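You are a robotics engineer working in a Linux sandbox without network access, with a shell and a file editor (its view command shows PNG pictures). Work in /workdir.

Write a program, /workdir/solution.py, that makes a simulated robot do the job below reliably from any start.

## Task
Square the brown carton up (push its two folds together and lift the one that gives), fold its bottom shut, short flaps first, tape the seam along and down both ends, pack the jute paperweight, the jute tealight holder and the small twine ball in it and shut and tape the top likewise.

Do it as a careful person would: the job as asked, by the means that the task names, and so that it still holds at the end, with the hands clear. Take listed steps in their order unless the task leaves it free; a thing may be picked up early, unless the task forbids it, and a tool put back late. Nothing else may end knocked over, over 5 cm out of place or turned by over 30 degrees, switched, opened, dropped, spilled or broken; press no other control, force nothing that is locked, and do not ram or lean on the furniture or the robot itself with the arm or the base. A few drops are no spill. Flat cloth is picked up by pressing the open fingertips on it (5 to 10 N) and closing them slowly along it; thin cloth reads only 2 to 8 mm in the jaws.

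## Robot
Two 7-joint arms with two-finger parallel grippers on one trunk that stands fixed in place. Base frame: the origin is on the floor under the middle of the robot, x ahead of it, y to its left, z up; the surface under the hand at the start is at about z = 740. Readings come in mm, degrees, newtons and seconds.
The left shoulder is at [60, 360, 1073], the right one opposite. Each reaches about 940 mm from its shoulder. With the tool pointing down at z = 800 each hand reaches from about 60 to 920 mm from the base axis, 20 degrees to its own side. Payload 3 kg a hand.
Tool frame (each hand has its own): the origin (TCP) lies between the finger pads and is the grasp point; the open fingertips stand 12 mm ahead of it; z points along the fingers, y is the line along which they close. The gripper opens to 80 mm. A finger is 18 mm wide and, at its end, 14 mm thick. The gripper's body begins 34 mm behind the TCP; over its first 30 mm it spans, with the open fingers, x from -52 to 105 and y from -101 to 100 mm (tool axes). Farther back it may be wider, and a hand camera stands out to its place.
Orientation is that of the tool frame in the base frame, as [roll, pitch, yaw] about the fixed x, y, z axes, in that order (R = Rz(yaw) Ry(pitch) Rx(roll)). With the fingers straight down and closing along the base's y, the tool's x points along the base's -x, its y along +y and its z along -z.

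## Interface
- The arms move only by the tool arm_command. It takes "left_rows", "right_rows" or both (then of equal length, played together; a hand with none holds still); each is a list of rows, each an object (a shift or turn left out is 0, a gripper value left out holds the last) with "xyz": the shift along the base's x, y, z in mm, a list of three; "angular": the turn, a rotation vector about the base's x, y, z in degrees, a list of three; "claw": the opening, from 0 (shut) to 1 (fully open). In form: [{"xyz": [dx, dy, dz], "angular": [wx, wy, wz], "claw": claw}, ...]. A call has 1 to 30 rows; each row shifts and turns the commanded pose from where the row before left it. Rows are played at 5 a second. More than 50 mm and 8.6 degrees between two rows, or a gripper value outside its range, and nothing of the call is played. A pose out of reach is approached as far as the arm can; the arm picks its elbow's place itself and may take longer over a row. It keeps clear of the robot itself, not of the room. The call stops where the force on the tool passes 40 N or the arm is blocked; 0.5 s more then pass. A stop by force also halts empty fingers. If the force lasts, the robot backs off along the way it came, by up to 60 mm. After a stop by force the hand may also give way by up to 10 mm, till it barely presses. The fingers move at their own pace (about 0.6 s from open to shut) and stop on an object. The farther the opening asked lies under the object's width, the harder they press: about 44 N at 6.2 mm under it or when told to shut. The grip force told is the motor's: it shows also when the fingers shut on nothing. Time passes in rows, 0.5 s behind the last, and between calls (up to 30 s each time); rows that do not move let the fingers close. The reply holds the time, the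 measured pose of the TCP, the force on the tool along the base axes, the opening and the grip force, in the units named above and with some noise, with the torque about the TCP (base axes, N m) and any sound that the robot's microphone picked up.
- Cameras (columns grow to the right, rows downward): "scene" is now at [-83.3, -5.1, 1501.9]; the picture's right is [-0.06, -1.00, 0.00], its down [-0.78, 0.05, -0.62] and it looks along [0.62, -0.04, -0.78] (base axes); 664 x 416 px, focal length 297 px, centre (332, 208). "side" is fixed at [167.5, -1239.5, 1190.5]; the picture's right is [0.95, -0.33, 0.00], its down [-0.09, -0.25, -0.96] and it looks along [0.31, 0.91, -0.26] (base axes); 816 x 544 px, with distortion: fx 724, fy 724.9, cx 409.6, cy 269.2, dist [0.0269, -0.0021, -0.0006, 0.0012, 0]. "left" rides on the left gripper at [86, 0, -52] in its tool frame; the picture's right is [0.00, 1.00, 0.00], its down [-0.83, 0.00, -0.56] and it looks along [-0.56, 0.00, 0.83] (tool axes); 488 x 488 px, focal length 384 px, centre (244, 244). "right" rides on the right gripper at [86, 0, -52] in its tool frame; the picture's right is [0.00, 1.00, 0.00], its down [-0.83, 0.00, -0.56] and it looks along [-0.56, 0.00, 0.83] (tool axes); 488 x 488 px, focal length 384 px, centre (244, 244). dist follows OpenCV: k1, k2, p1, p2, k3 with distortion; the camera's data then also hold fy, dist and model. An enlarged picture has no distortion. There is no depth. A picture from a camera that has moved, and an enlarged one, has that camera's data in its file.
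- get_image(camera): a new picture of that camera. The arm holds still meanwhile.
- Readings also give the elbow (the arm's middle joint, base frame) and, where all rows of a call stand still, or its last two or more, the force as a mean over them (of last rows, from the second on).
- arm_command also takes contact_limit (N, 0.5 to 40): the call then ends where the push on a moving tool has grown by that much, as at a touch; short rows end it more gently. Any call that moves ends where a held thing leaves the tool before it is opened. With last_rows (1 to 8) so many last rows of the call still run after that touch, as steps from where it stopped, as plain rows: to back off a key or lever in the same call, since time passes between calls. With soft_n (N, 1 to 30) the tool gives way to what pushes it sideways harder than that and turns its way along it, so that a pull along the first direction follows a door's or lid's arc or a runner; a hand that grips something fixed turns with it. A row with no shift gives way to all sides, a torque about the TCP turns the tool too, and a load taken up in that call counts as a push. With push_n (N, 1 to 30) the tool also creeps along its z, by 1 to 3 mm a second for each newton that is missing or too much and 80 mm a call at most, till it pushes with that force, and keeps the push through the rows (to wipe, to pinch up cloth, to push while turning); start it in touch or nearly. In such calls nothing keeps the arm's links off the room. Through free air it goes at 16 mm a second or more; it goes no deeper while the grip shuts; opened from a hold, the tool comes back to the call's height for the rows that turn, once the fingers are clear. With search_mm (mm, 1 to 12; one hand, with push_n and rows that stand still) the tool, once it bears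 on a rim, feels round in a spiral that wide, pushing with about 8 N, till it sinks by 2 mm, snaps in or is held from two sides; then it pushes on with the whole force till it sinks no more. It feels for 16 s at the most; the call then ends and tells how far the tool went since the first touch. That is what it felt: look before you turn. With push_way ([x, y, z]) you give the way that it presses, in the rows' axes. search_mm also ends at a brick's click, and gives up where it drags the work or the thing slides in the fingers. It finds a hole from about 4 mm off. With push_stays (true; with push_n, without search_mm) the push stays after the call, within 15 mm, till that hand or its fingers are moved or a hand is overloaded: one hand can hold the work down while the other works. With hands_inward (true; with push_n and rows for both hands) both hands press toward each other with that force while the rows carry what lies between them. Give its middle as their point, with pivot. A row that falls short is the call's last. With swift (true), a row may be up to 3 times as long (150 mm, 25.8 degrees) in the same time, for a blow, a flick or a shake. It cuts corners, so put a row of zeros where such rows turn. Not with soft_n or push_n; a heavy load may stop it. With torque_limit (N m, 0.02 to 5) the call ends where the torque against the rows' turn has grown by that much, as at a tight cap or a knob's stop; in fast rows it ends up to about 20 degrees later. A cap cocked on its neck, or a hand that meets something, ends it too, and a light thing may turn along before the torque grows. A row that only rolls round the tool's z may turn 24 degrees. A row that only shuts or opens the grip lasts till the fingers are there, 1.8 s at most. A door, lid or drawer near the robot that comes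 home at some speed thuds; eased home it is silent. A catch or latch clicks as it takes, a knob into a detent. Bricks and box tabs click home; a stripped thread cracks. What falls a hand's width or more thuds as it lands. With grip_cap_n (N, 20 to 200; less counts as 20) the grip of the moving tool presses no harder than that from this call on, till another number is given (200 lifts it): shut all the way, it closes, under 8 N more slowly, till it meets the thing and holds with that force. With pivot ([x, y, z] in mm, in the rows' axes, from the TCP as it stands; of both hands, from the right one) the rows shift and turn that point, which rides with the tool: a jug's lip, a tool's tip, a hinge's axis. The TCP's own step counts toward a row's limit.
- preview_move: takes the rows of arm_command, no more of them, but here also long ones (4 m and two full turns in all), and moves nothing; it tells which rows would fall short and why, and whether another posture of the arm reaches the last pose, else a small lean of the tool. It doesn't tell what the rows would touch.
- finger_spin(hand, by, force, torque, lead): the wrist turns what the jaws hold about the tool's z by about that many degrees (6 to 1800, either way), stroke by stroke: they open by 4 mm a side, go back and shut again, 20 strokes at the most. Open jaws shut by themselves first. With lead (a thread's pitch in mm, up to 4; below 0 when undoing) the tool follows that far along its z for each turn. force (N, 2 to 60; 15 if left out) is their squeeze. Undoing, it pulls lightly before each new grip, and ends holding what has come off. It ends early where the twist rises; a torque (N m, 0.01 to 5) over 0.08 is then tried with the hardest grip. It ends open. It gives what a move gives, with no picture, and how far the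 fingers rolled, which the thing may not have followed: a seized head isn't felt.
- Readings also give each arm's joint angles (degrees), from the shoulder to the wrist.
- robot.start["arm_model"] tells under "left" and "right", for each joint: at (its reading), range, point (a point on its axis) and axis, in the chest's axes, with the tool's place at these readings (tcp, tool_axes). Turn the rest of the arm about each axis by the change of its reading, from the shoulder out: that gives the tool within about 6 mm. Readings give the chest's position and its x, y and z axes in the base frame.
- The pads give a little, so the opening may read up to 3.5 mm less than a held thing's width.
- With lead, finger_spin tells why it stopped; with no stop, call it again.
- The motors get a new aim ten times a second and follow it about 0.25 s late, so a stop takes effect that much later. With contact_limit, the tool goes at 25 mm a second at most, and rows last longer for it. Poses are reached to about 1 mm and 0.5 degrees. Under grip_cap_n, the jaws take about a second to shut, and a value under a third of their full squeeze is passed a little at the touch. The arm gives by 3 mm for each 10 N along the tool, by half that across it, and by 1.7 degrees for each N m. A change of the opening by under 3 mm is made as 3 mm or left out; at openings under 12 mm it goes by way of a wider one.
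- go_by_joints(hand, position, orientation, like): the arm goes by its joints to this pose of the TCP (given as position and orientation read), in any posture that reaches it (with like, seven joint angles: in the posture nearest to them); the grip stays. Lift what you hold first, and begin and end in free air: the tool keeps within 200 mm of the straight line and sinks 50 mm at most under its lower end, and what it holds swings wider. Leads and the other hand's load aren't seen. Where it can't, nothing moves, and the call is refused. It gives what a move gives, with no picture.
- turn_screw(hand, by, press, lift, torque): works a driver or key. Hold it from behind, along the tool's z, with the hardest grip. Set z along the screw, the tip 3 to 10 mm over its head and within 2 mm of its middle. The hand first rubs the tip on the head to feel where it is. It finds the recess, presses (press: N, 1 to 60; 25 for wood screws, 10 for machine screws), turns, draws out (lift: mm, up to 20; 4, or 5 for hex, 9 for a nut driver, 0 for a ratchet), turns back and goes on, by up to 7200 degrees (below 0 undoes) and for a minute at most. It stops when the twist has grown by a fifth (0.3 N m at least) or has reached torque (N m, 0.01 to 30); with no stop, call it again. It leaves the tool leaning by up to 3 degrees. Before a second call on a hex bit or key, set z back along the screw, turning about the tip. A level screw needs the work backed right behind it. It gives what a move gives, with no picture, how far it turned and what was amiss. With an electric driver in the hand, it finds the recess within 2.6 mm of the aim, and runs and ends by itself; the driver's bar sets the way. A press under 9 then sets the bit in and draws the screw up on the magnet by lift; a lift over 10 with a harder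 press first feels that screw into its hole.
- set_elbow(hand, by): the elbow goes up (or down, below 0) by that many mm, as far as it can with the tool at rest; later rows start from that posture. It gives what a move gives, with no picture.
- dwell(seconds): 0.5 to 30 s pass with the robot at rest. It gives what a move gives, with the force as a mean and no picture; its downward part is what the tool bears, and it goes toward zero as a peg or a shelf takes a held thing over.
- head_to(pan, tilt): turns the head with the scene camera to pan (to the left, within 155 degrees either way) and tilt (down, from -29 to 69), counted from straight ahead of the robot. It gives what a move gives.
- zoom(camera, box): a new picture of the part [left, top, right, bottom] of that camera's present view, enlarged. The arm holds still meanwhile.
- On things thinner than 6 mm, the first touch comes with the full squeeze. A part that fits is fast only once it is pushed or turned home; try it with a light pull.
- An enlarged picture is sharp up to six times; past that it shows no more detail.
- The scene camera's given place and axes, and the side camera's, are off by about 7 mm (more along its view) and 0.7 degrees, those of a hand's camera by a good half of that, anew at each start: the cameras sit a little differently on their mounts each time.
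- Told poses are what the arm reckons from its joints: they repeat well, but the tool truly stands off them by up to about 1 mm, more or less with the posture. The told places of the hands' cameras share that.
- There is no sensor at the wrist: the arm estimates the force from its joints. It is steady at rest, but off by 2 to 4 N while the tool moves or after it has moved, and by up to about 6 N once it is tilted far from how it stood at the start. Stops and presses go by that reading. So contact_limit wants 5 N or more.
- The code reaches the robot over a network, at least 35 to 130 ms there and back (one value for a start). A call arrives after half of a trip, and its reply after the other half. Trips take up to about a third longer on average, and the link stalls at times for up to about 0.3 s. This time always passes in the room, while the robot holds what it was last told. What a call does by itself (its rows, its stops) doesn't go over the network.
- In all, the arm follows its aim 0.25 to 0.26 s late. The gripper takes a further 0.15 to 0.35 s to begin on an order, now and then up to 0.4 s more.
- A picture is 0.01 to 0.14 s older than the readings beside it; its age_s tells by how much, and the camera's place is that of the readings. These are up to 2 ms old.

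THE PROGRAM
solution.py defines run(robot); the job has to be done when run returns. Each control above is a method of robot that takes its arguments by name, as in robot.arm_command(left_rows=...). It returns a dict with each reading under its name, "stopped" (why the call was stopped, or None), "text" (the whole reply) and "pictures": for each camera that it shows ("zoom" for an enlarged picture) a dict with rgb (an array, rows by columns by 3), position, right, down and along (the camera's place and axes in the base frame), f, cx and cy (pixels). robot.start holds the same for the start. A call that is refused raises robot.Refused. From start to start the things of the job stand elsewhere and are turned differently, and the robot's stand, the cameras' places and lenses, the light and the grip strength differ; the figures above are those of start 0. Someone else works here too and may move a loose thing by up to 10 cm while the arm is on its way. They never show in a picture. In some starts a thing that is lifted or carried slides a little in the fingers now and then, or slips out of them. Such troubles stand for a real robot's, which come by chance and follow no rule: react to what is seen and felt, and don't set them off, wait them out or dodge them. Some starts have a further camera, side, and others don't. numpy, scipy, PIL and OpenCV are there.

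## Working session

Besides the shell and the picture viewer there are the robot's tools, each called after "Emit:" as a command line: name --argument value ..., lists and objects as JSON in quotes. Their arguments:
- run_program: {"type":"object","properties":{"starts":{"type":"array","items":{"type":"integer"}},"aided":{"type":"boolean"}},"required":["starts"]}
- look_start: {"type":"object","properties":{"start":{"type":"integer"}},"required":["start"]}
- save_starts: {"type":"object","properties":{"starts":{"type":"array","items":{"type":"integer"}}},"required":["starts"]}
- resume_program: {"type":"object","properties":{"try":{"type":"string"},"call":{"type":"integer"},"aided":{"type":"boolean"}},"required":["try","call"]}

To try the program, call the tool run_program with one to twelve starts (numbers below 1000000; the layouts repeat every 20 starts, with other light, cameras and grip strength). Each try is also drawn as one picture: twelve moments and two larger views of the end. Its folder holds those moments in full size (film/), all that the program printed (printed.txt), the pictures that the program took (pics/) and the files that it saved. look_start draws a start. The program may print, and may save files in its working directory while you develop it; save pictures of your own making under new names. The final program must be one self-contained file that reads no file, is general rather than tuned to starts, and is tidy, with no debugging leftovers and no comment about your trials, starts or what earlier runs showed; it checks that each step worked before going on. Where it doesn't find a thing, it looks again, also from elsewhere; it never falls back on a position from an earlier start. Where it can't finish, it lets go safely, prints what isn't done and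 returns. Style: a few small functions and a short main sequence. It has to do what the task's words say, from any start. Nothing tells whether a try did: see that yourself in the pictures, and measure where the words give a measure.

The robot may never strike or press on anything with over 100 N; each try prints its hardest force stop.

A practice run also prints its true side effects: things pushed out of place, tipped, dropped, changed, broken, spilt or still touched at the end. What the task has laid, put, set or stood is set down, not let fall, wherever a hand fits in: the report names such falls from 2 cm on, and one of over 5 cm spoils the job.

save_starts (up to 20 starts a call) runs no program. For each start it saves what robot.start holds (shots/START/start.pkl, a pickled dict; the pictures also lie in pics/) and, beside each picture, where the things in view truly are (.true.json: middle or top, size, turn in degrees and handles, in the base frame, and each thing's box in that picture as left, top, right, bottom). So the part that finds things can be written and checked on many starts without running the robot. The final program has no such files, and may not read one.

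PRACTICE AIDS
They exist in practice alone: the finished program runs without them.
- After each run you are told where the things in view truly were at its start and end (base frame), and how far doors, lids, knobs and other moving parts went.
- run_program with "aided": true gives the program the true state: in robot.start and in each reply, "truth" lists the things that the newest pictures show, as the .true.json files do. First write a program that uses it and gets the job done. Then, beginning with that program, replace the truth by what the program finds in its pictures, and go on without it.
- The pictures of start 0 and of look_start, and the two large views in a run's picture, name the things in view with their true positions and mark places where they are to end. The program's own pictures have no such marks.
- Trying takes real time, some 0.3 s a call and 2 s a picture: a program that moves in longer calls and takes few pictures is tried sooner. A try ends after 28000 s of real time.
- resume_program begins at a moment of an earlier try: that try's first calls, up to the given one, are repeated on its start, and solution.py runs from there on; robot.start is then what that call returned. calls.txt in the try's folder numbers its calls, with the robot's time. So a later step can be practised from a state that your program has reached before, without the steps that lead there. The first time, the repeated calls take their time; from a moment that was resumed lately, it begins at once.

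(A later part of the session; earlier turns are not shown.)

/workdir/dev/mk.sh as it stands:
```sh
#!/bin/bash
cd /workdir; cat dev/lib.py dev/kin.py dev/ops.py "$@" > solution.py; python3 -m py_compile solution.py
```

```bash
cd /workdir && cat final/c_steps.py
```

```text
# ---------------------------------------------------------------- squaring the carton up

def fold_finger(side, u, height, slant, deeper=0):
    """Fingers whose inner sides touch a fold of the flat carton, leaning outwards by `slant`."""
    along, inward = lean(-Z, -side * X, slant), lean(-side * X, Z, slant)
    return tool(vec(u, 0, height) + (deeper - TIP) * along - 9 * inward, along, -X)


def on_folds(flat, angle, tilt, corner, left_slant, right_slant, overlap):
    """Both hands on the folds of a tube opened by `angle`, tilted on its lower right `corner`."""
    left = vec(corner, 0, 3) - LONG * lean(X, Z, -tilt)
    right = vec(corner, 0, 3) + SHORT * lean(X, Z, angle - tilt)
    return {LEFT: flat @ fold_finger(-1, left[0], left[2] + 3, left_slant, 3),
            RIGHT: flat @ fold_finger(1, right[0], right[2] + 1, right_slant, overlap)}


OPENING = [(20, 0, 128, 3, 5, 7), (30, 2, 138, 8, 8, 7), (45, 7, 158, 15, 11, 7), (60, 15, 180, 20, 15, 7),
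           (75, 20, 190, 22, 15, 7), (90, 25, 200, 25, 15, 7), (105, 30, 200, 30, 15, 7), (120, 34, 200, 38, 15, 7)]
EASING = [(112, 26, 200, 35, 13, 14), (105, 20, 200, 32, 10, 18), (98, 14, 200, 30, 6, 20), (91, 8, 200, 27, 3, 20),
          (84, 3, 200, 24, 0, 20), (78, 0, 200, 20, 0, 20), (68, 0, 200, 20, 0, 20)]


def slide_clear(arms, eyes):
    """Slide the flat carton under the fingertips till both its folds can be reached."""
    def pressing(side, height):
        return tool(vec(10 + 100 * side, 0, height + TIP), -Z, side * X)

    for _ in range(4):
        flat, goal = eyes.flat(), eyes.flat_place
        move, turn = step_between(flat @ shift(85), goal @ shift(85))
        if abs(move[0]) < 12 and abs(move[1]) < 4 and abs(turn[2]) < 3:
            return
        arms.move(both(flat, pressing, 260), jaws=60)
        arms.move(both(flat, pressing, 60))
        arms.move(both(flat, pressing, 20), contact_limit=12)
        arms.settle()
        for hand in HANDS:
            arms.press(hand, -Z, 3)
        path = [blend(flat, goal, share) @ np.linalg.inv(flat) for share in np.linspace(0, 1, 7)[1:]]
        arms.move(*({hand: moved @ arms.aim[hand] for hand in HANDS} for moved in path), step=8, turn=2)
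        arms.rise(60, *HANDS)
        arms.park(LEFT)
        arms.rise(240, RIGHT)
        eyes.carton = goal
    raise Trouble("the flat carton did not slide clear")


def square_up(arms, eyes):
    """Push the folds together, lift the one that gives, and bend the creases past square."""
    flat = eyes.carton

    def at_folds(gap, height):
        return {LEFT: flat @ fold_finger(-1, -121 - gap, height + 1, -5),
                RIGHT: flat @ fold_finger(1, 290 + gap, height + 2, 0)}

    def squeeze(force, lift, rows):
        arms.move({LEFT: arms.aim[LEFT], RIGHT: shift(z=lift) @ arms.aim[RIGHT]},
                  step=lift / rows + 0.001, hands_inward=True, push_n=force)

    arms.move(at_folds(7, 240), jaws=64)
    arms.move(at_folds(7, 70))
    arms.settle()
    require(not arms.move(at_folds(7, 0), contact_limit=10), "something was in the way at the folds")
    for force in (12, 18, 22, 26, 30, 30):
        squeeze(force, 3, 6)
    squeeze(20, 30, 10)
    arms.move(*(on_folds(flat, *stage) for stage in OPENING), step=8, turn=4)
    arms.wait(10)
    arms.move(*(on_folds(flat, *stage) for stage in EASING), step=8, turn=4)
    arms.move({hand: rigid(SIDE[hand] * 30 * flat[:3, 0] + 40 * Z) @ arms.aim[hand] for hand in HANDS})
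    arms.park(RIGHT, LEFT)
    eyes.carton, eyes.angle = flat @ shift(75), 72
    eyes.lying()
    require(eyes.angle > 50, "the carton did not open")


def stand_up(arms, eyes):
    """Take the lying tube by its left bottom flap and tip it on end, at the work place."""
    lying, wall = eyes.lying(), lean(X, Z, eyes.angle)
    slant = np.interp(max(lying[0, 3], eyes.work[0, 3]), [480, 620], [45, 25])
    pinch = tool(vec(-121.5, -123, 2) + np.interp(slant, [25, 45], [90, 65]) * wall, lean(Y, -wall, slant), -wall)
    clear = lying @ pinch @ shift(z=-60)
    arms.go(LEFT, shift(z=200) @ clear, jaws=40)
    arms.go(LEFT, clear)
    require(not arms.go(LEFT, lying @ pinch, contact_limit=8), "the hand met the carton")
    arms.grip(0, LEFT)
    require(arms.width(LEFT) > 0.5, "the left bottom flap was missed")
    edge = shift(y=136)
    goal = eyes.work @ shift(-85 * wall[0], -85 * wall[2], 0)
    arms.go(LEFT, *(shift(z=18 * share) @ blend(lying @ edge, goal, share) @ spin(X, -90 * share)
                    @ np.linalg.inv(edge) @ pinch for share in np.linspace(0, 1, 19)[1:]), step=25)
    arms.settle(LEFT)
    arms.rise(-10, LEFT, step=3)
    arms.press(LEFT, -Z, 1.5)
    arms.grip(32, LEFT)
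    arms.go(LEFT, arms.aim[LEFT] @ shift(z=-50))
    arms.park(LEFT)
    eyes.carton = shift(z=RIM_BOTTOM - TABLE) @ eyes.work


def flap_pinch(side, angle, height):
    """Fingers from above on a short flap of the standing tube."""
    return tool(vec(121.5 * side, 0, height), -Z, -lean(X, Y, angle))


def set_square(arms, eyes):
    """Take both short flaps and set the standing tube down square at the work place."""
    tube = eyes.open_box(RIGHT, bend=30)
    goal = shift(z=RIM_BOTTOM - TABLE) @ eyes.work
    arms.move(both(tube, flap_pinch, eyes.angle, 160), jaws=40)
    arms.move(both(tube, flap_pinch, eyes.angle, 62), step=20)
    arms.grip(0, *HANDS)
    require(min(map(arms.width, HANDS)) > 0.5, "a short flap was missed")
    arms.move(both(tube, flap_pinch, eyes.angle, 67), both(goal, flap_pinch, 90, 67),
              both(goal, flap_pinch, 90, 62), step=15, turn=4)
    arms.grip(32, *HANDS)
    arms.move(both(goal, flap_pinch, 90, 160))
    arms.park(RIGHT)
    eyes.carton, eyes.angle = goal, 90


# ---------------------------------------------------------------- folding the flaps

def short_finger(side, u, height):
    """An open hand, straight down, with its inner fingertip `u` from the middle."""
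    return tool(vec(side * (u + 47), 22, height + TIP), -Z, -Y)


def long_pinch(side, angle, back=0):
    """The left hand on the near long flap's corner or the right on the far one's, folded by `angle`."""
    flap = lean(Z, -side * Y, angle)
    along = lean(-flap, -side * X, 65)
    return tool(vec(104 * side, 87 * side, 0) + 66 * flap - back * along, along, side * flap - X)


def fingertips(point, along, camera):
    """A leaning hand whose lowest fingertip edge is at `point`."""
    return tool(point + 9 * np.hypot(*along[:2]) * Z - TIP * along, along, camera)


def fold_short_flaps(arms, box):
    """Bend both short flaps well past flat at once, so that they stay nearly shut."""
    def fingers(*path):
        return (both(box, short_finger, u, height) for u, height in path)

    arms.move(*fingers((150, 146)), jaws=80)
    arms.move(*fingers((145, 58)))
    arms.move(*fingers((128, 58), (110, 56), (90, 50), (76, 40), (68, 21), (66, -4), (68, -19), (74, -33)), step=8)
    arms.wait(10)
    arms.move(*fingers((66, -4), (66, 41)), step=15)
    arms.move(*fingers((120, 166)))


def fold_long_flaps(arms, box):
    """Fold the long flaps in over the short ones, then press them shut to set their creases."""
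    def holding(height, v=-26):
        return box @ fingertips(vec(0, v, height), lean(-Z, -Y, 30), -Y)

    def straddling(height):
        return box @ fingertips(vec(-35, 0, height), lean(-Z, X, 20), -X)

    def fold_half(hand):
        arms.go(hand, box @ long_pinch(SIDE[hand], 0), step=20)
        arms.grip(0, hand)
        require(arms.width(hand) > 0.5, "a long flap was missed")
        arms.go(hand, *(box @ long_pinch(SIDE[hand], angle) for angle in range(5, 36, 5)))

    arms.go(LEFT, box @ long_pinch(-1, 0, 70), jaws=32)
    arms.go(RIGHT, holding(130))
    arms.go(RIGHT, holding(30), holding(-6), step=20)
    fold_half(LEFT)
    arms.go(RIGHT, holding(30, -12), holding(140, 0), box @ short_finger(1, 150, 190))
    arms.go(RIGHT, box @ long_pinch(1, 0, 70), jaws=32)
    fold_half(RIGHT)
    arms.move(*(both(box, long_pinch, angle) for angle in range(40, 76, 5)))
    arms.wait(6)
    arms.move(*(both(box, long_pinch, angle) for angle in range(70, 44, -5)))
    arms.grip(16, *HANDS)
    arms.move(both(box, long_pinch, 45, 50), both(shift(z=80) @ box, long_pinch, 45, 130))
    arms.park(RIGHT)
    arms.go(LEFT, straddling(150), straddling(70), jaws=76)
    arms.go(LEFT, straddling(-3), step=8)
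    arms.wait(10)
    arms.go(LEFT, straddling(130), step=20)


def shut(arms, eyes):
    box = eyes.open_box()
    fold_short_flaps(arms, box)
    fold_long_flaps(arms, box)


# ---------------------------------------------------------------- taping

GUN_GRIP = tool(vec(-182, 33, 2.5), lean(-Z, X, 19.5), -X)
CROSSWISE_JOINTS, LENGTHWISE_JOINTS = [45, 0, 19, 135, -107, 45, -45], [26, 45, 9, 75, 62, 61, 68]
TURNING_JOINTS = {LEFT: [45, 30, 10, 77, -10, 68, 0], RIGHT: [0, 25, 0, 80, 0, 80, -135]}


def roller(u, height, slope, v=0):
    """The hand that has the gun's roller at (u, v, height), its handle `slope` over the seam."""
    x, y = lean(-X, -Z, slope), lean(-X, Z, 90 - slope)
    return rigid((u, v, height), np.column_stack([x, y, Y])) @ GUN_GRIP


def near_flap_finger(angle, gap):
    """The shut left hand, coming from the near left, on the near long flap folded by `angle`."""
    along = lean(-Z, lean(Y, X, 18), 60)
    hand = tool(vec(-30, -86, gap + 1.5) + 32 * lean(Z, Y, angle), along, Z)
    return hand @ shift(9, 0, -TIP)


def take_gun(arms, eyes):
    grip = eyes.gun() @ GUN_GRIP
    arms.go(RIGHT, shift(z=150) @ grip, jaws=44)
    arms.go(RIGHT, shift(z=80) @ grip)
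    require(not arms.go(RIGHT, shift(z=4) @ grip, contact_limit=10), "the hand met the gun")
    arms.go(RIGHT, grip)
    arms.grip(0, RIGHT)
    arms.wait()
    require(abs(arms.width(RIGHT) - 22) < 2, "the gun's handle was missed")
    arms.rise(150, RIGHT)
    return grip


def put_gun_back(arms, grip):
    arms.go(RIGHT, shift(z=200) @ grip, shift(z=20) @ grip)
    arms.go(RIGHT, grip, step=4)
    arms.grip(44, RIGHT)
    arms.park(RIGHT)


def hold_shut(arms, box):
    """Shut the near long flap with the left hand and bear on it, so that the carton stays put."""
    arms.grip(0, LEFT)
    arms.swing(LEFT, box @ near_flap_finger(48, 140),
               LENGTHWISE_JOINTS if box[0, 0] < -0.7 else CROSSWISE_JOINTS)
    arms.go(LEFT, box @ near_flap_finger(48, 40))
    arms.settle(LEFT)
    arms.go(LEFT, *(box @ near_flap_finger(angle, 0) for angle in range(50, 91, 10)), step=10)
    arms.press(LEFT, -Z, 5)


def lay_tape(arms, box):
    """Roll up the left end, along the seam and down the right end, and cut the tape there."""
    def roll(*path, **options):
        arms.go(RIGHT, *(box @ roller(*stage) for stage in path), **options)

    def press(way, give):
        arms.settle(RIGHT)
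        start = (np.linalg.inv(box) @ arms.aim[RIGHT] @ np.linalg.inv(GUN_GRIP))[:3, 3]
        depth = arms.press(RIGHT, box[:3, :3] @ way, give, np.linalg.inv(GUN_GRIP)[:3, 3])
        return start + depth * way

    roll((230, 120, 60), (60, 85, 80, 10), (-160, 80, 84, 10), (-165, 20, 84), (-150, -52, 84))
    arms.settle(RIGHT)
    roll((-143, -52, 84))
    u = press(X, 5.5)[0]
    roll((u, -4, 84), step=6)
    roll((-143, 10, 84), (-143, 75, 84, 10), (-110, 75, 84, 12), step=20)
    arms.settle(RIGHT)
    roll((-110, 45, 84, 6), (-110, 19, 84), step=8)
    height = 14 + 5 - arms.press(RIGHT, -Z, 3)
    roll((-90, height, 80), (118, height, 80), step=8)
    roll((124, 20, 80), (144, 20, 45), (144, -5, 45), step=10)
    arms.heard = ""
    u = press(-X, 4.5)[0]
    roll((u, -52, 45), step=6)
    slope = 45
    while "snap" not in arms.heard and slope < 64:
        slope += 6.5
        blade = max(ROLLER, 26.2 * np.sin(np.radians(slope)) - 11.2 * np.cos(np.radians(slope)))
        roll((u + blade - ROLLER + 1, -52, slope), turn=3)
    roll((190, -52, slope), step=10)
    roll((260, 110, 64))
    require("snap" in arms.heard, "the tape was not cut")


def flank_finger(side, reach):
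    """Open fingers along a long wall: the left hand's on the near one, the right's on the far one."""
    return fingertips(vec(0, side * (reach + 9), -35), lean(-Z, -side * Y, 10), side * Y)


def turn_to(arms, eyes, yaw):
    """Turn the carton on the table between both hands, unless it already points that way."""
    box = eyes.shut_box()
    goal = place(*eyes.work[:2, 3], box[2, 3], yaw)
    if abs(yaw_of(np.linalg.inv(goal) @ box)) < 20:
        return box
    arms.park(LEFT)
    for hand in HANDS:
        arms.swing(hand, shift(z=1100 - box[2, 3]) @ box @ flank_finger(SIDE[hand], 130), TURNING_JOINTS[hand])
    arms.move(both(shift(z=70) @ box, flank_finger, 120), both(box, flank_finger, 110), jaws=80)
    arms.settle()
    arms.move(*(both(blend(box, goal, share), flank_finger, FLANK - 1.5) for share in np.linspace(0, 1, 13)),
              step=10, turn=4)
    arms.move(both(goal, flank_finger, 120), both(shift(z=1100 - goal[2, 3]) @ goal, flank_finger, 130))
    arms.park(*HANDS)
    eyes.carton = goal
    return eyes.shut_box()


def tape(arms, eyes):
    """Tape the seam; a carton too far off for the gun to cross it is taped lengthwise."""
    box = turn_to(arms, eyes, -180 if eyes.work[0, 3] > CROSSWISE_REACH else -90)
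    hold_shut(arms, box)
    grip = take_gun(arms, eyes)
    lay_tape(arms, box)
    put_gun_back(arms, grip)
    arms.go(LEFT, box @ near_flap_finger(90, 40), box @ shift(-60, -20) @ near_flap_finger(90, 140))
    arms.park(LEFT)


# ---------------------------------------------------------------- turning the carton over

def end_finger(side, reach, height, roll):
    """Fingertips on an end wall; the camera is down at a roll of 180 and up at 0."""
    slant = 13 * np.cos(np.radians(roll))
    along, camera = lean(-side * X, -Z, slant), lean(Z, -side * X, slant)
    tips = tool(9 * abs(along[2]) * side * X - TIP * along, along, camera)
    return shift(side * reach, 0, height) @ spin(X, roll) @ tips


def turn_over(arms, eyes):
    """Take the carton between the fingertips of both hands and roll it upright."""
    start, goal = shift(z=TABLE - RIM_BOTTOM) @ turn_to(arms, eyes, -90), eyes.work

    def carrying(share):
        height = np.interp(share, [0, 0.15, 0.75, 1], [105, 185, 185, 94])
        return both(blend(start, goal, min(1, 2 * share)), end_finger, 119, height, 180 * (1 - share))

    arms.move(both(start, short_finger, 210, 320), jaws=40)
    arms.move(both(start, end_finger, 175, 200, 180), both(start, end_finger, 135, 130, 180),
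              both(start, end_finger, 135, 105, 180))
    arms.settle()
    arms.move(carrying(0), step=4)
    arms.move(*map(carrying, np.linspace(0, 1, 21)[1:]), step=20)
    arms.move(both(goal, end_finger, 119, 86, 0), both(goal, end_finger, 135, 86, 0), step=4)
    arms.move(both(goal, end_finger, 175, 220, 0), both(goal, short_finger, 210, 320))
    arms.park(*HANDS)
    eyes.carton = shift(z=RIM_TOP - TABLE) @ goal


# ---------------------------------------------------------------- packing

FLOOR = 748.0 - RIM_TOP
THINGS = {PAPERWEIGHT: (32, 1), HOLDER: (40, -1), BALL: (42, 0)}
GRIP_HEIGHT = 28


def inside(u, height, roll=0):
    """The left hand in the open carton, `height` over its floor; the lean keeps the wrist off the flaps."""
    return shift(u, 21, FLOOR + height) @ spin(Y, -roll) @ tool(vec(0, 0, 0), lean(-Z, -Y, 5), -Y)


def pack(arms, eyes, thing):
    """Set a thing down as near its end of the carton as the hand fits, and push it the rest of the way."""
    height, end = THINGS[thing]
    box = eyes.open_box()
    grip = eyes.thing(thing) @ tool(GRIP_HEIGHT * Z, lean(-Z, -X, 5), -X)
    arms.go(LEFT, shift(z=130) @ grip, jaws=80)
    require(not arms.go(LEFT, grip, contact_limit=10), f"the hand met something beside the {thing.name}")
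    arms.grip(0, LEFT, force=25)
    require(abs(arms.width(LEFT) - 50) < 10, f"the {thing.name} was missed")
    arms.go(LEFT, shift(z=240) @ grip, box @ inside(0, 260))
    require(arms.width(LEFT) > 40, f"the {thing.name} slipped out")
    arms.settle(LEFT)
    arms.go(LEFT, box @ inside(0, 60), box @ inside(20 * end, GRIP_HEIGHT + 8), step=20)
    arms.press(LEFT, -Z, 2.5)
    arms.grip(62, LEFT)
    arms.go(LEFT, box @ inside(18 * end, height + 22), step=20)
    if end:
        arms.grip(0, LEFT)
        arms.go(LEFT, box @ inside(-26 * end, height + 22, -7 * end), box @ inside(-26 * end, height, -7 * end),
                box @ inside(2 * end, height), step=6, turn=3)
        arms.grip(80, LEFT)
        arms.grip(60, LEFT)
    arms.go(LEFT, box @ inside(0, 70), box @ inside(0, 260), step=30)
```

```bash
cd /workdir && cat final/b_fit.py final/b_eyes.py
```

```text
# ---------------------------------------------------------------- outlines in pictures

# What makes a thing stand out from its ground, as weights on log red, green and blue.
CARD, RED, GREEN = vec(-4, 12, -8), vec(3, -3, 0), vec(-2, 3, -1)
BROWN, JUTE = vec(4, 0, -4), vec(8, -6, -2)


def prism(corners, bottom, top):
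    return np.array([(x, y, z) for z in (bottom, top) for x, y in corners], float)


def block(length, width, bottom, top, x=0, y=0):
    return prism([(x + a * length / 2, y + b * width / 2) for a in (-1, 1) for b in (-1, 1)], bottom, top)


def drum(radius, bottom, top, x=0, y=0):
    return prism([(x, y) + radius * lean(X, Y, angle)[:2] for angle in range(0, 360, 20)], bottom, top)


class Shape:
    """Convex parts whose corners lie at `fixed` plus an arm that turns from `start` to `towards`."""

    def __init__(self, name, tint, *fixed, start=0, towards=0):
        self.name, self.tint, self.fixed, self.start, self.towards = name, tint, np.vstack(fixed), start, towards
        self.parts = np.split(np.arange(len(self.fixed)), np.cumsum([len(part) for part in fixed])[:-1])

    def corners(self, states):
        """The corners in the base frame for each state (x, y, z, yaw, angle of the arms)."""
        local = self.fixed + lean(self.start, self.towards, states[:, 4, None, None])
        return local @ Rotation.from_euler("z", states[:, 3:4], degrees=True).inv().as_matrix() + states[:, None, :3]


class View:
    """A picture, with its camera put right by `offset` along the camera's own axes."""

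    def __init__(self, picture, offset=(0, 0, 0)):
        self.axes = vec(picture["right"], picture["down"], picture["along"])
        self.eye = picture["position"] + vec(*offset) @ self.axes
        self.focal, self.centre = picture["f"], vec(picture["cx"], picture["cy"]) - 0.5
        self.rgb = np.float32(picture["rgb"])

    def project(self, points):
        local = (points - self.eye) @ self.axes.T
        return local[..., :2] / np.maximum(local[..., 2:], 1) * self.focal + self.centre

    def tinted(self, tint, blur):
        return cv2.GaussianBlur(np.log(self.rgb + 6) @ np.float32(tint), (0, 0), blur)

    @staticmethod
    def sample(image, pixels):
        return cv2.remap(image, np.float32(pixels), None, cv2.INTER_LINEAR, borderValue=np.nan)

    def contrast(self, shape, states, reach):
        """For each state, how well its outline parts the shape's tint from the ground, from -1 to 1."""
        pixels = self.project(shape.corners(states))
        hulls = [part[cv2.convexHull(np.float32(pixels[0, part]), returnPoints=False)[:, 0]] for part in shape.parts]
        starts, ends = np.concatenate(hulls), np.concatenate([np.roll(hull, -1) for hull in hulls])
        lengths = np.linalg.norm(pixels[0, ends] - pixels[0, starts], axis=1)
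        spots = np.interp(np.arange(0.5, 120) / 120 * lengths.sum(), np.r_[0, lengths.cumsum()], range(len(starts) + 1))
        edge = spots.astype(int)
        runs = pixels[:, ends[edge]] - pixels[:, starts[edge]]
        points = pixels[:, starts[edge]] + runs * (spots - edge)[:, None]
        inward = runs[..., ::-1] * (-reach, reach) / (np.linalg.norm(runs, axis=2, keepdims=True) + 1e-6)
        image = self.tinted(shape.tint, reach / 2)
        steps = self.sample(image, points + inward) - self.sample(image, points - inward)
        return np.nan_to_num(np.tanh(steps)).mean(axis=1)

    def fit(self, shape, guess, spread):
        """The state within `spread` of the guess whose outline fits best, and how well it does."""
        random, guess, spread = np.random.default_rng(0), vec(*guess), vec(*spread)
        size = np.ptp(shape.fixed, axis=0)[:2].max()
        reach = min(spread[0] / 5, size / 6, 20) * self.focal / np.linalg.norm(guess[:3] - self.eye)
        states = guess + random.uniform(-1, 1, (15000, 5)) * spread * np.repeat([0, 0.25, 1], [1, 2999, 12000])[:, None]
        for turn in range(20):
            scores = self.contrast(shape, states, max(2.0, reach * 0.75 ** turn))
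            best = states[np.argsort(-scores)[:40]]
            base, plus, minus = best[random.integers(40, size=(3, 600))]
            states = np.vstack([best, np.clip(base + 0.8 * (plus - minus), guess - spread, guess + spread)])
        return best[0], scores.max()


def lying_tube(name):
    """The carton on a long wall, flat or opened; its arms are the short walls."""
    walls = np.repeat([0, SHORT + 1], 4)[:, None]
    return Shape(name, CARD, block(LONG + 1, WALL + 2 * FLAP, 0, 7), start=walls * X, towards=walls * Z)


def open_tube(rim):
    """The standing carton with its upper flaps up; its arms are the short walls."""
    walls = np.tile([-FLANK, FLANK], 4)[:, None]
    return Shape("open carton", CARD, block(2 * END, 0, TABLE - rim, FLAP - 1), start=walls * X, towards=walls * Y)


def folded_box(rim):
    """The standing carton with its upper flaps folded in; its arms are the long flaps."""
    creases, still = block(LONG, 2 * FLANK, 0, 0)[:4], np.zeros((8, 3))
    return Shape("folded carton", CARD, np.vstack([block(2 * END, 2 * FLANK, TABLE - rim, 1), creases]),
                 start=np.vstack([still, [FLAP * Z] * 4]), towards=np.vstack([still, -creases * Y * FLAP / FLANK]))


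FLAT, LYING = lying_tube("flat carton"), lying_tube("opened carton")
GUN = Shape("tape gun", RED, block(128, 22, -14, 14, -232, 33), drum(37, 27, 27, -105.3, 60))
BOARD = Shape("board", -BROWN, block(150, 300, 0, 9))
TABLE_TOP = Shape("table", BROWN, block(900, 900, 0, 0, 450))
PAPERWEIGHT = Shape("jute paperweight", JUTE, block(99, 53, 3, 30))
HOLDER = Shape("jute tealight holder", JUTE, drum(27, 2, 39))
BALL = Shape("small twine ball", GREEN, np.vstack([drum(27, 15, 27), drum(17, 3, 39)]))


# ---------------------------------------------------------------- finding things

HAND_CAMERA = rigid((86, 0, -52), np.column_stack([Y, lean(-X, -Z, 34), lean(Z, -X, 34)]))
GOOD_FIT = 0.33


def state_of(pose, angle=0):
    return vec(*pose[:3, 3], yaw_of(pose), angle)


def top_of(shape, state):
    corners = shape.corners(state[None])[0]
    return vec(*(corners.min(axis=0) + corners.max(axis=0))[:2] / 2, corners[:, 2].max())


class Eyes:
    """Finds things with the cameras, and keeps where they were last seen or put."""

    def __init__(self, arms):
        self.arms, self.offsets = arms, {camera: (0, 0, 0) for camera in HANDS + ("scene",)}
        self.carton = self.gun_home = self.board = self.flat_place = self.work = None
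        self.angle, self.things = 2, {}

    def view(self, camera):
        return View(self.arms.call("get_image", camera=camera)["pictures"][camera], self.offsets[camera])

    def look(self, hand, target, distance, tilt=12, bearing=0):
        """A hand's picture of a point, from the robot's side of it or `bearing` degrees left of that."""
        back = lean(-X, Y, bearing)
        up, down = lean(Z, back, tilt), lean(-back, Z, tilt)
        camera = rigid(target + distance * up, np.column_stack([np.cross(up, down), down, -up]))
        self.arms.go(hand, camera @ np.linalg.inv(HAND_CAMERA), jaws=80)
        self.arms.wait()
        return self.view(hand)

    def search(self, shape, guess, turn, bend=0):
        """Look for a thing all round a guess with the head's camera."""
        for pan in (0, 25, -25):
            self.arms.call("head_to", pan=pan, tilt=52)
            state, score = self.view("scene").fit(shape, guess, (280, 280, 0, turn, bend))
            if score > GOOD_FIT:
                return state
        raise Trouble(f"the {shape.name} was not found")

    def find(self, hand, shape, pose, angle=0, turn=25, bend=0, **viewpoint):
        """The pose and the angle of a thing, from a hand's picture that has it in the middle."""
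        guess = state_of(pose, angle)
        for _ in range(4):
            view = self.look(hand, top_of(shape, guess), **viewpoint)
            state, score = view.fit(shape, guess, (110, 110, 5, turn, bend))
            state[2] = guess[2]
            if score < GOOD_FIT:
                self.arms.park(hand)
                state = self.search(shape, guess, turn, bend)
            elif np.linalg.norm(state[:2] - guess[:2]) < 35:
                return place(*state[:4]), state[4]
            guess = state
        raise Trouble(f"the {shape.name} could not be made out")

    def calibrate(self, hand, shape, pose, angle=0):
        """Learn how a hand's camera sits on its mount from three views of a thing of known height."""
        guess, self.offsets[hand] = state_of(pose, angle), (0, 0, 0)
        views = [self.look(hand, top_of(shape, guess), 400, bearing=bearing) for bearing in (-45, 0, 45)]
        seen = np.concatenate([view.fit(shape, guess, (45, 45, 18, 8, 0))[0][:3] - guess[2] * Z for view in views])
        effects = np.vstack([np.column_stack([-view.axes.T, X, Y]) for view in views])
        answer = np.linalg.lstsq(effects, seen, rcond=None)[0]
        require(abs(effects @ answer - seen).max() < 4, f"the {hand} camera's views did not agree")
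        self.offsets[hand] = answer[:3]
        self.arms.park(hand)
        return place(*answer[3:], *guess[2:4])

    def survey(self):
        """Find the carton, the gun and the board, and choose the places to work at."""
        self.arms.park(*HANDS)
        self.carton, self.gun_home, board = (place(*self.search(shape, guess, turn)[:4]) for shape, guess, turn in (
            (FLAT, (560, -120, TABLE, -90, 2), 45), (GUN, (700, -600, GUN_HEIGHT, 0, 0), 45),
            (BOARD, (580, 230, TABLE, 0, 0), 90)))
        self.board = self.calibrate(LEFT, BOARD, board)
        self.board = self.find(LEFT, BOARD, self.board, distance=400)[0]
        self.arms.park(LEFT)
        self.carton = self.calibrate(RIGHT, FLAT, self.carton, 2)
        self.things = dict.fromkeys((PAPERWEIGHT, HOLDER, BALL), self.board @ shift(z=9))
        self.gun_home = self.gun()
        middle = (self.carton @ shift(85))[:3, 3]
        view = self.look(RIGHT, middle - 100 * X, 480)
        edge = view.fit(TABLE_TOP, (*middle - 160 * X, 0, 0), (140, 0, 0, 0, 0))[0][0]
        x = max(edge + 100, 385)
        x += 35 * (x > CROSSWISE_REACH)
        self.work = place(x, np.mean(self.gap(x)), TABLE, -90)
        choices = np.arange(max(edge + 45, 370), max(edge + 50, min(middle[0], 540)) + 1, 5)
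        x = max(choices, key=lambda x: min(np.ptp(self.gap(x)), 510) + x / 10)
        self.flat_place = place(x, np.mean(self.gap(x)) + 5, TABLE, -90) @ shift(-85)

    def gap(self, x):
        """How far to the right and to the left the table is free for the hands, at this distance."""
        gun = np.vstack([drum(53, 0, 0, -105.3, 60), np.linspace((-298, 44, 0), (12, 20, 0), 30)])
        corners = BOARD.fixed[[0, 1, 3, 2]]
        board = np.vstack(np.linspace(corners, np.roll(corners, 1, axis=0), 60))
        gun, board = (points @ pose[:3, :3].T + pose[:3, 3] for points, pose in ((gun, self.gun_home), (board, self.board)))
        right = max(gun[:, 1] - 3 * np.maximum(0, abs(gun[:, 0] - x) - 105))
        left = min(board[:, 1] + 3 * np.maximum(0, abs(board[:, 0] - x) - 55))
        return max(right, gun[:, 1].max() - 30), min(left, board[:, 1].min() + 100)

    def flat(self):
        self.carton = self.find(RIGHT, FLAT, self.carton, 2, distance=420)[0]
        return self.carton

    def lying(self):
        self.carton, self.angle = self.find(LEFT, LYING, self.carton, self.angle, bend=30,
                                            distance=380, tilt=30, bearing=60)
        return self.carton

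    def open_box(self, hand=LEFT, bend=6):
        self.carton, self.angle = self.find(hand, open_tube(self.carton[2, 3]), self.carton, self.angle,
                                            bend=bend, distance=320)
        return self.carton

    def shut_box(self):
        self.carton = self.find(LEFT, folded_box(self.carton[2, 3]), self.carton, 70, bend=20, distance=340)[0]
        return self.carton

    def gun(self):
        return self.find(RIGHT, GUN, self.gun_home, distance=330)[0]

    def thing(self, shape):
        self.things[shape] = self.find(LEFT, shape, self.things[shape], turn=90 * (shape is PAPERWEIGHT),
                                       distance=280, tilt=20)[0]
        return self.things[shape]
```

```bash
cd /workdir && cat final/shim.py final/z_aided.py final/z_exp.py final/b.sh final/mk.sh
```

```text
# ---------------------------------------------------------------- practice only
import sys as _sys
np.set_printoptions(precision=1, suppress=True, linewidth=200)
def log(*a):
    with open('log.txt','a') as f: print(*a,file=f)
TRUTH={}; NEW={}; COUNT=[0]
def angles():
    o=' '.join(''.join(w[0] for w in n.split()[2:]).replace('f','F',1 if n.split()[2]=='front' else 0)+f'={t["now"]:.0f}' for n,t in sorted(NEW.items()) if 'now' in t and n.startswith('brown') and abs(t['now'])>=3 and abs(t['now']-90)>1.5 and 'back wall' not in n and 'left wall' not in n)
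    c=NEW.get('brown carton')
    o+=''.join(' %s%s'%(n.split()[1][:3],np.array(NEW[n]['centre']).astype(int)) for n in (t.name for t in THINGS) if n in NEW and NEW[n]['centre'][1]<-40 and NEW[n]['centre'][2]<800)
    return o+(' C%s y%.0f t%.0f'%(np.array(c['centre']).astype(int),c['yaw'],c['tilt']) if c else '')
_call=Arms.call
def call(self,control,**k):
    COUNT[0]+=1; r=_call(self,control,**k)
    if r.get('truth'):
        NEW.clear(); NEW.update({t['name']:t for t in r['truth']}); TRUTH.update(NEW)
    f=_sys._getframe(1); st=[]
    while f and f.f_code.co_name!='run':
        if not f.f_code.co_name.startswith('<') and not isinstance(f.f_locals.get('self'),Arms): st.append(f'{f.f_code.co_name}:{f.f_lineno}')
        f=f.f_back
    hs=[h for h in HANDS if h+'_rows' in k or k.get('hand')==h] if control!='dwell' else HANDS
    o=' '.join(f'{h[0].upper()}{self.pose(h)[:3,3].round().astype(int)} F{self.force(h).round().astype(int)} w{self.width(h):.1f}' for h in hs)
    t=r.get('text',''); ex=(' HEARD '+t.split('heard:')[1].split('\n')[0][:30] if 'heard:' in t else '')+(' STOP '+r['stopped'][:90] if r.get('stopped') else '')
    log(' '.join(f'{COUNT[0]} {st[0] if st else ""} {control[:3]} {o} | {angles()}{ex}'.split()).replace('[ ','['))
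    with open('joints.txt','a') as f: print(COUNT[0],self.readings['left_joint angles'],self.readings['right_joint angles'],file=f)
    return r
Arms.call=call
_press=Arms.press
def press(self,*a,**k):
    d=_press(self,*a,**k); log('   pressed %.1f'%d); return d
Arms.press=press


def true_state(shape,state):
    n=shape.name; c=NEW.get('brown carton'); rw=NEW.get('brown carton right wall') or NEW.get('brown carton left wall')
    if n=='flat carton' and 'brown carton back wall' in NEW:
        t=NEW['brown carton back wall']; V=-unit(vec(*t['axis'][:2],0)); return state_of(place(*t['centre'][:2],TABLE,np.degrees(np.arctan2(-V[0],V[1])))@shift(-170),2)
    if n=='opened carton' and c and rw: return vec(*c['centre'][:2],TABLE,c['yaw'],rw['now'])
    if n in('open carton','folded carton') and c and rw:
        return state_of(place(*c['centre'][:2],state[2],c['yaw'])@rigid(lean(X,Y,rw['now'])*(87 if state[2]>900 else -87)),rw['now'] if n[0]=='o' else state[4])
    if n=='tape gun' and 'red tape gun' in NEW:
        g=NEW['red tape gun']; return state_of(place(*g['centre'][:2],GUN_HEIGHT,g['yaw'])@shift(140.5,-50))
    t=NEW.get({'board':'project board'}.get(n,n))
    if t: return vec(*t['centre'][:2],state[2],t['yaw'] if n in('board','jute paperweight') else state[3],0)
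_fit=View.fit
def fit(self,shape,guess,spread):
    st,sc=_fit(self,shape,guess,spread); t=true_state(shape,vec(*guess)); e=''
    if t is not None:
        e=st-t; e[3]=(e[3]+90)%180-90
    log('   fit',shape.name,'%.2f'%sc,st.round(),'err',e)
    with open('fits.txt','a') as f: print(COUNT[0],repr(shape.name),list(map(float,guess)),list(map(float,spread)),st.tolist(),None if t is None else t.tolist(),self.eye.tolist(),sep='|',file=f)
    return st,sc
View.fit=fit
def keep(eyes):
    import pickle; pickle.dump({k:(v if k!='things' else {s.name:p for s,p in v.items()}) for k,v in vars(eyes).items() if k!='arms'},open('eyes_%d.pkl'%COUNT[0],'wb'))
def resumed(robot,path):
    import pickle; arms=Arms(robot); eyes=Eyes(arms); d=pickle.loads(path); vars(eyes).update(d); eyes.things={s:d['things'][s.name] for s in THINGS}
    return arms,eyes
STEPS=[lambda a,e:e.survey(),slide_clear,square_up,stand_up,set_square,shut,tape,turn_over]+[lambda a,e,n=n:pack(a,e,n) for n in THINGS]+[shut,tape]
def rest(arms,eyes,begin=0,end=99):
    for i,st in list(enumerate(STEPS))[begin:end]:
        log('== step',i,'at call',COUNT[0]); keep(eyes)
        try: st(arms,eyes)
        except Trouble as t:
            log('TROUBLE',i, t); print('TROUBLE',i, t); return
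        if i==0: log('   offsets',eyes.offsets[LEFT],eyes.offsets[RIGHT],'work',eyes.work[:2,3],'flat',(eyes.flat_place@shift(85))[:2,3],'span %.0f'%np.ptp(eyes.gap(eyes.flat_place[0,3])))
    log('== end at call',COUNT[0]); keep(eyes)


def run(robot):
    arms = Arms(robot); eyes = Eyes(arms)
    rest(arms, eyes)


def run(robot):
    arms=Arms(robot)
    def rel():
        g=NEW.get('red tape gun'); P=np.linalg.inv(arms.pose(RIGHT))
        log('    gun in tool',g and (P@vec(*g['centre'],1))[:3],g and g['yaw'],g and g['tilt'],arms.readings['right_gripper_force'],arms.readings['right_wrist_torque'])
    try:
        for gam,cap in ((14,200),(14,20),(19,200),(19,20)):
            g=NEW['red tape gun']; G=place(*g['centre'][:2],770.5,g['yaw'])@shift(140.5,-50)
            grip=G@tool(vec(-182, 33, 2.5), lean(-Z, X, gam), -X)
            arms.go(RIGHT,shift(z=60)@grip,jaws=44); arms.go(RIGHT,grip,step=10); arms.wait(); rel()
            arms.grip(0,RIGHT,force=cap); arms.wait(); rel()
            arms.rise(100,RIGHT); arms.wait(2); rel(); arms.call('get_image',camera='right')
            arms.go(RIGHT,grip,step=8); arms.grip(44,RIGHT); arms.wait(); rel()
    except Trouble as t:
        log('TROUBLE',t); log(arms.readings['text'])
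#!/bin/bash
# practice build: b.sh [main file]
cd /workdir/final; ./mk.sh a_core.py b_fit.py b_eyes.py c_steps.py shim.py ${1:-z_aided.py}
#!/bin/bash
cd /workdir/final; cat "$@" > ../solution.py; python3 -m py_compile ../solution.py
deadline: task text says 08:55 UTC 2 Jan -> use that
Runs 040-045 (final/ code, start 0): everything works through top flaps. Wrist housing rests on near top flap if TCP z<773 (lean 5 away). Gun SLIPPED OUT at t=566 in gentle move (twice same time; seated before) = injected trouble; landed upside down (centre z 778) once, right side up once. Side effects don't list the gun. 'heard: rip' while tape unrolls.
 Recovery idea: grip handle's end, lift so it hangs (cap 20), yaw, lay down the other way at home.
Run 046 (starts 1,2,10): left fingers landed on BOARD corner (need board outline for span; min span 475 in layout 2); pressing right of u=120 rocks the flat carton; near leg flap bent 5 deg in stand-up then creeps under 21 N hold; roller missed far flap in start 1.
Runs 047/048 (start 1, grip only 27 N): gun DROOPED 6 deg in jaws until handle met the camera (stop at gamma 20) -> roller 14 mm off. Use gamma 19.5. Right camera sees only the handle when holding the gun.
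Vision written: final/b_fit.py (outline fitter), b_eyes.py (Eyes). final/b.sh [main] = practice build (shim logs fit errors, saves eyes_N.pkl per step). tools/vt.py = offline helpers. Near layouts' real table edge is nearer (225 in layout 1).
```

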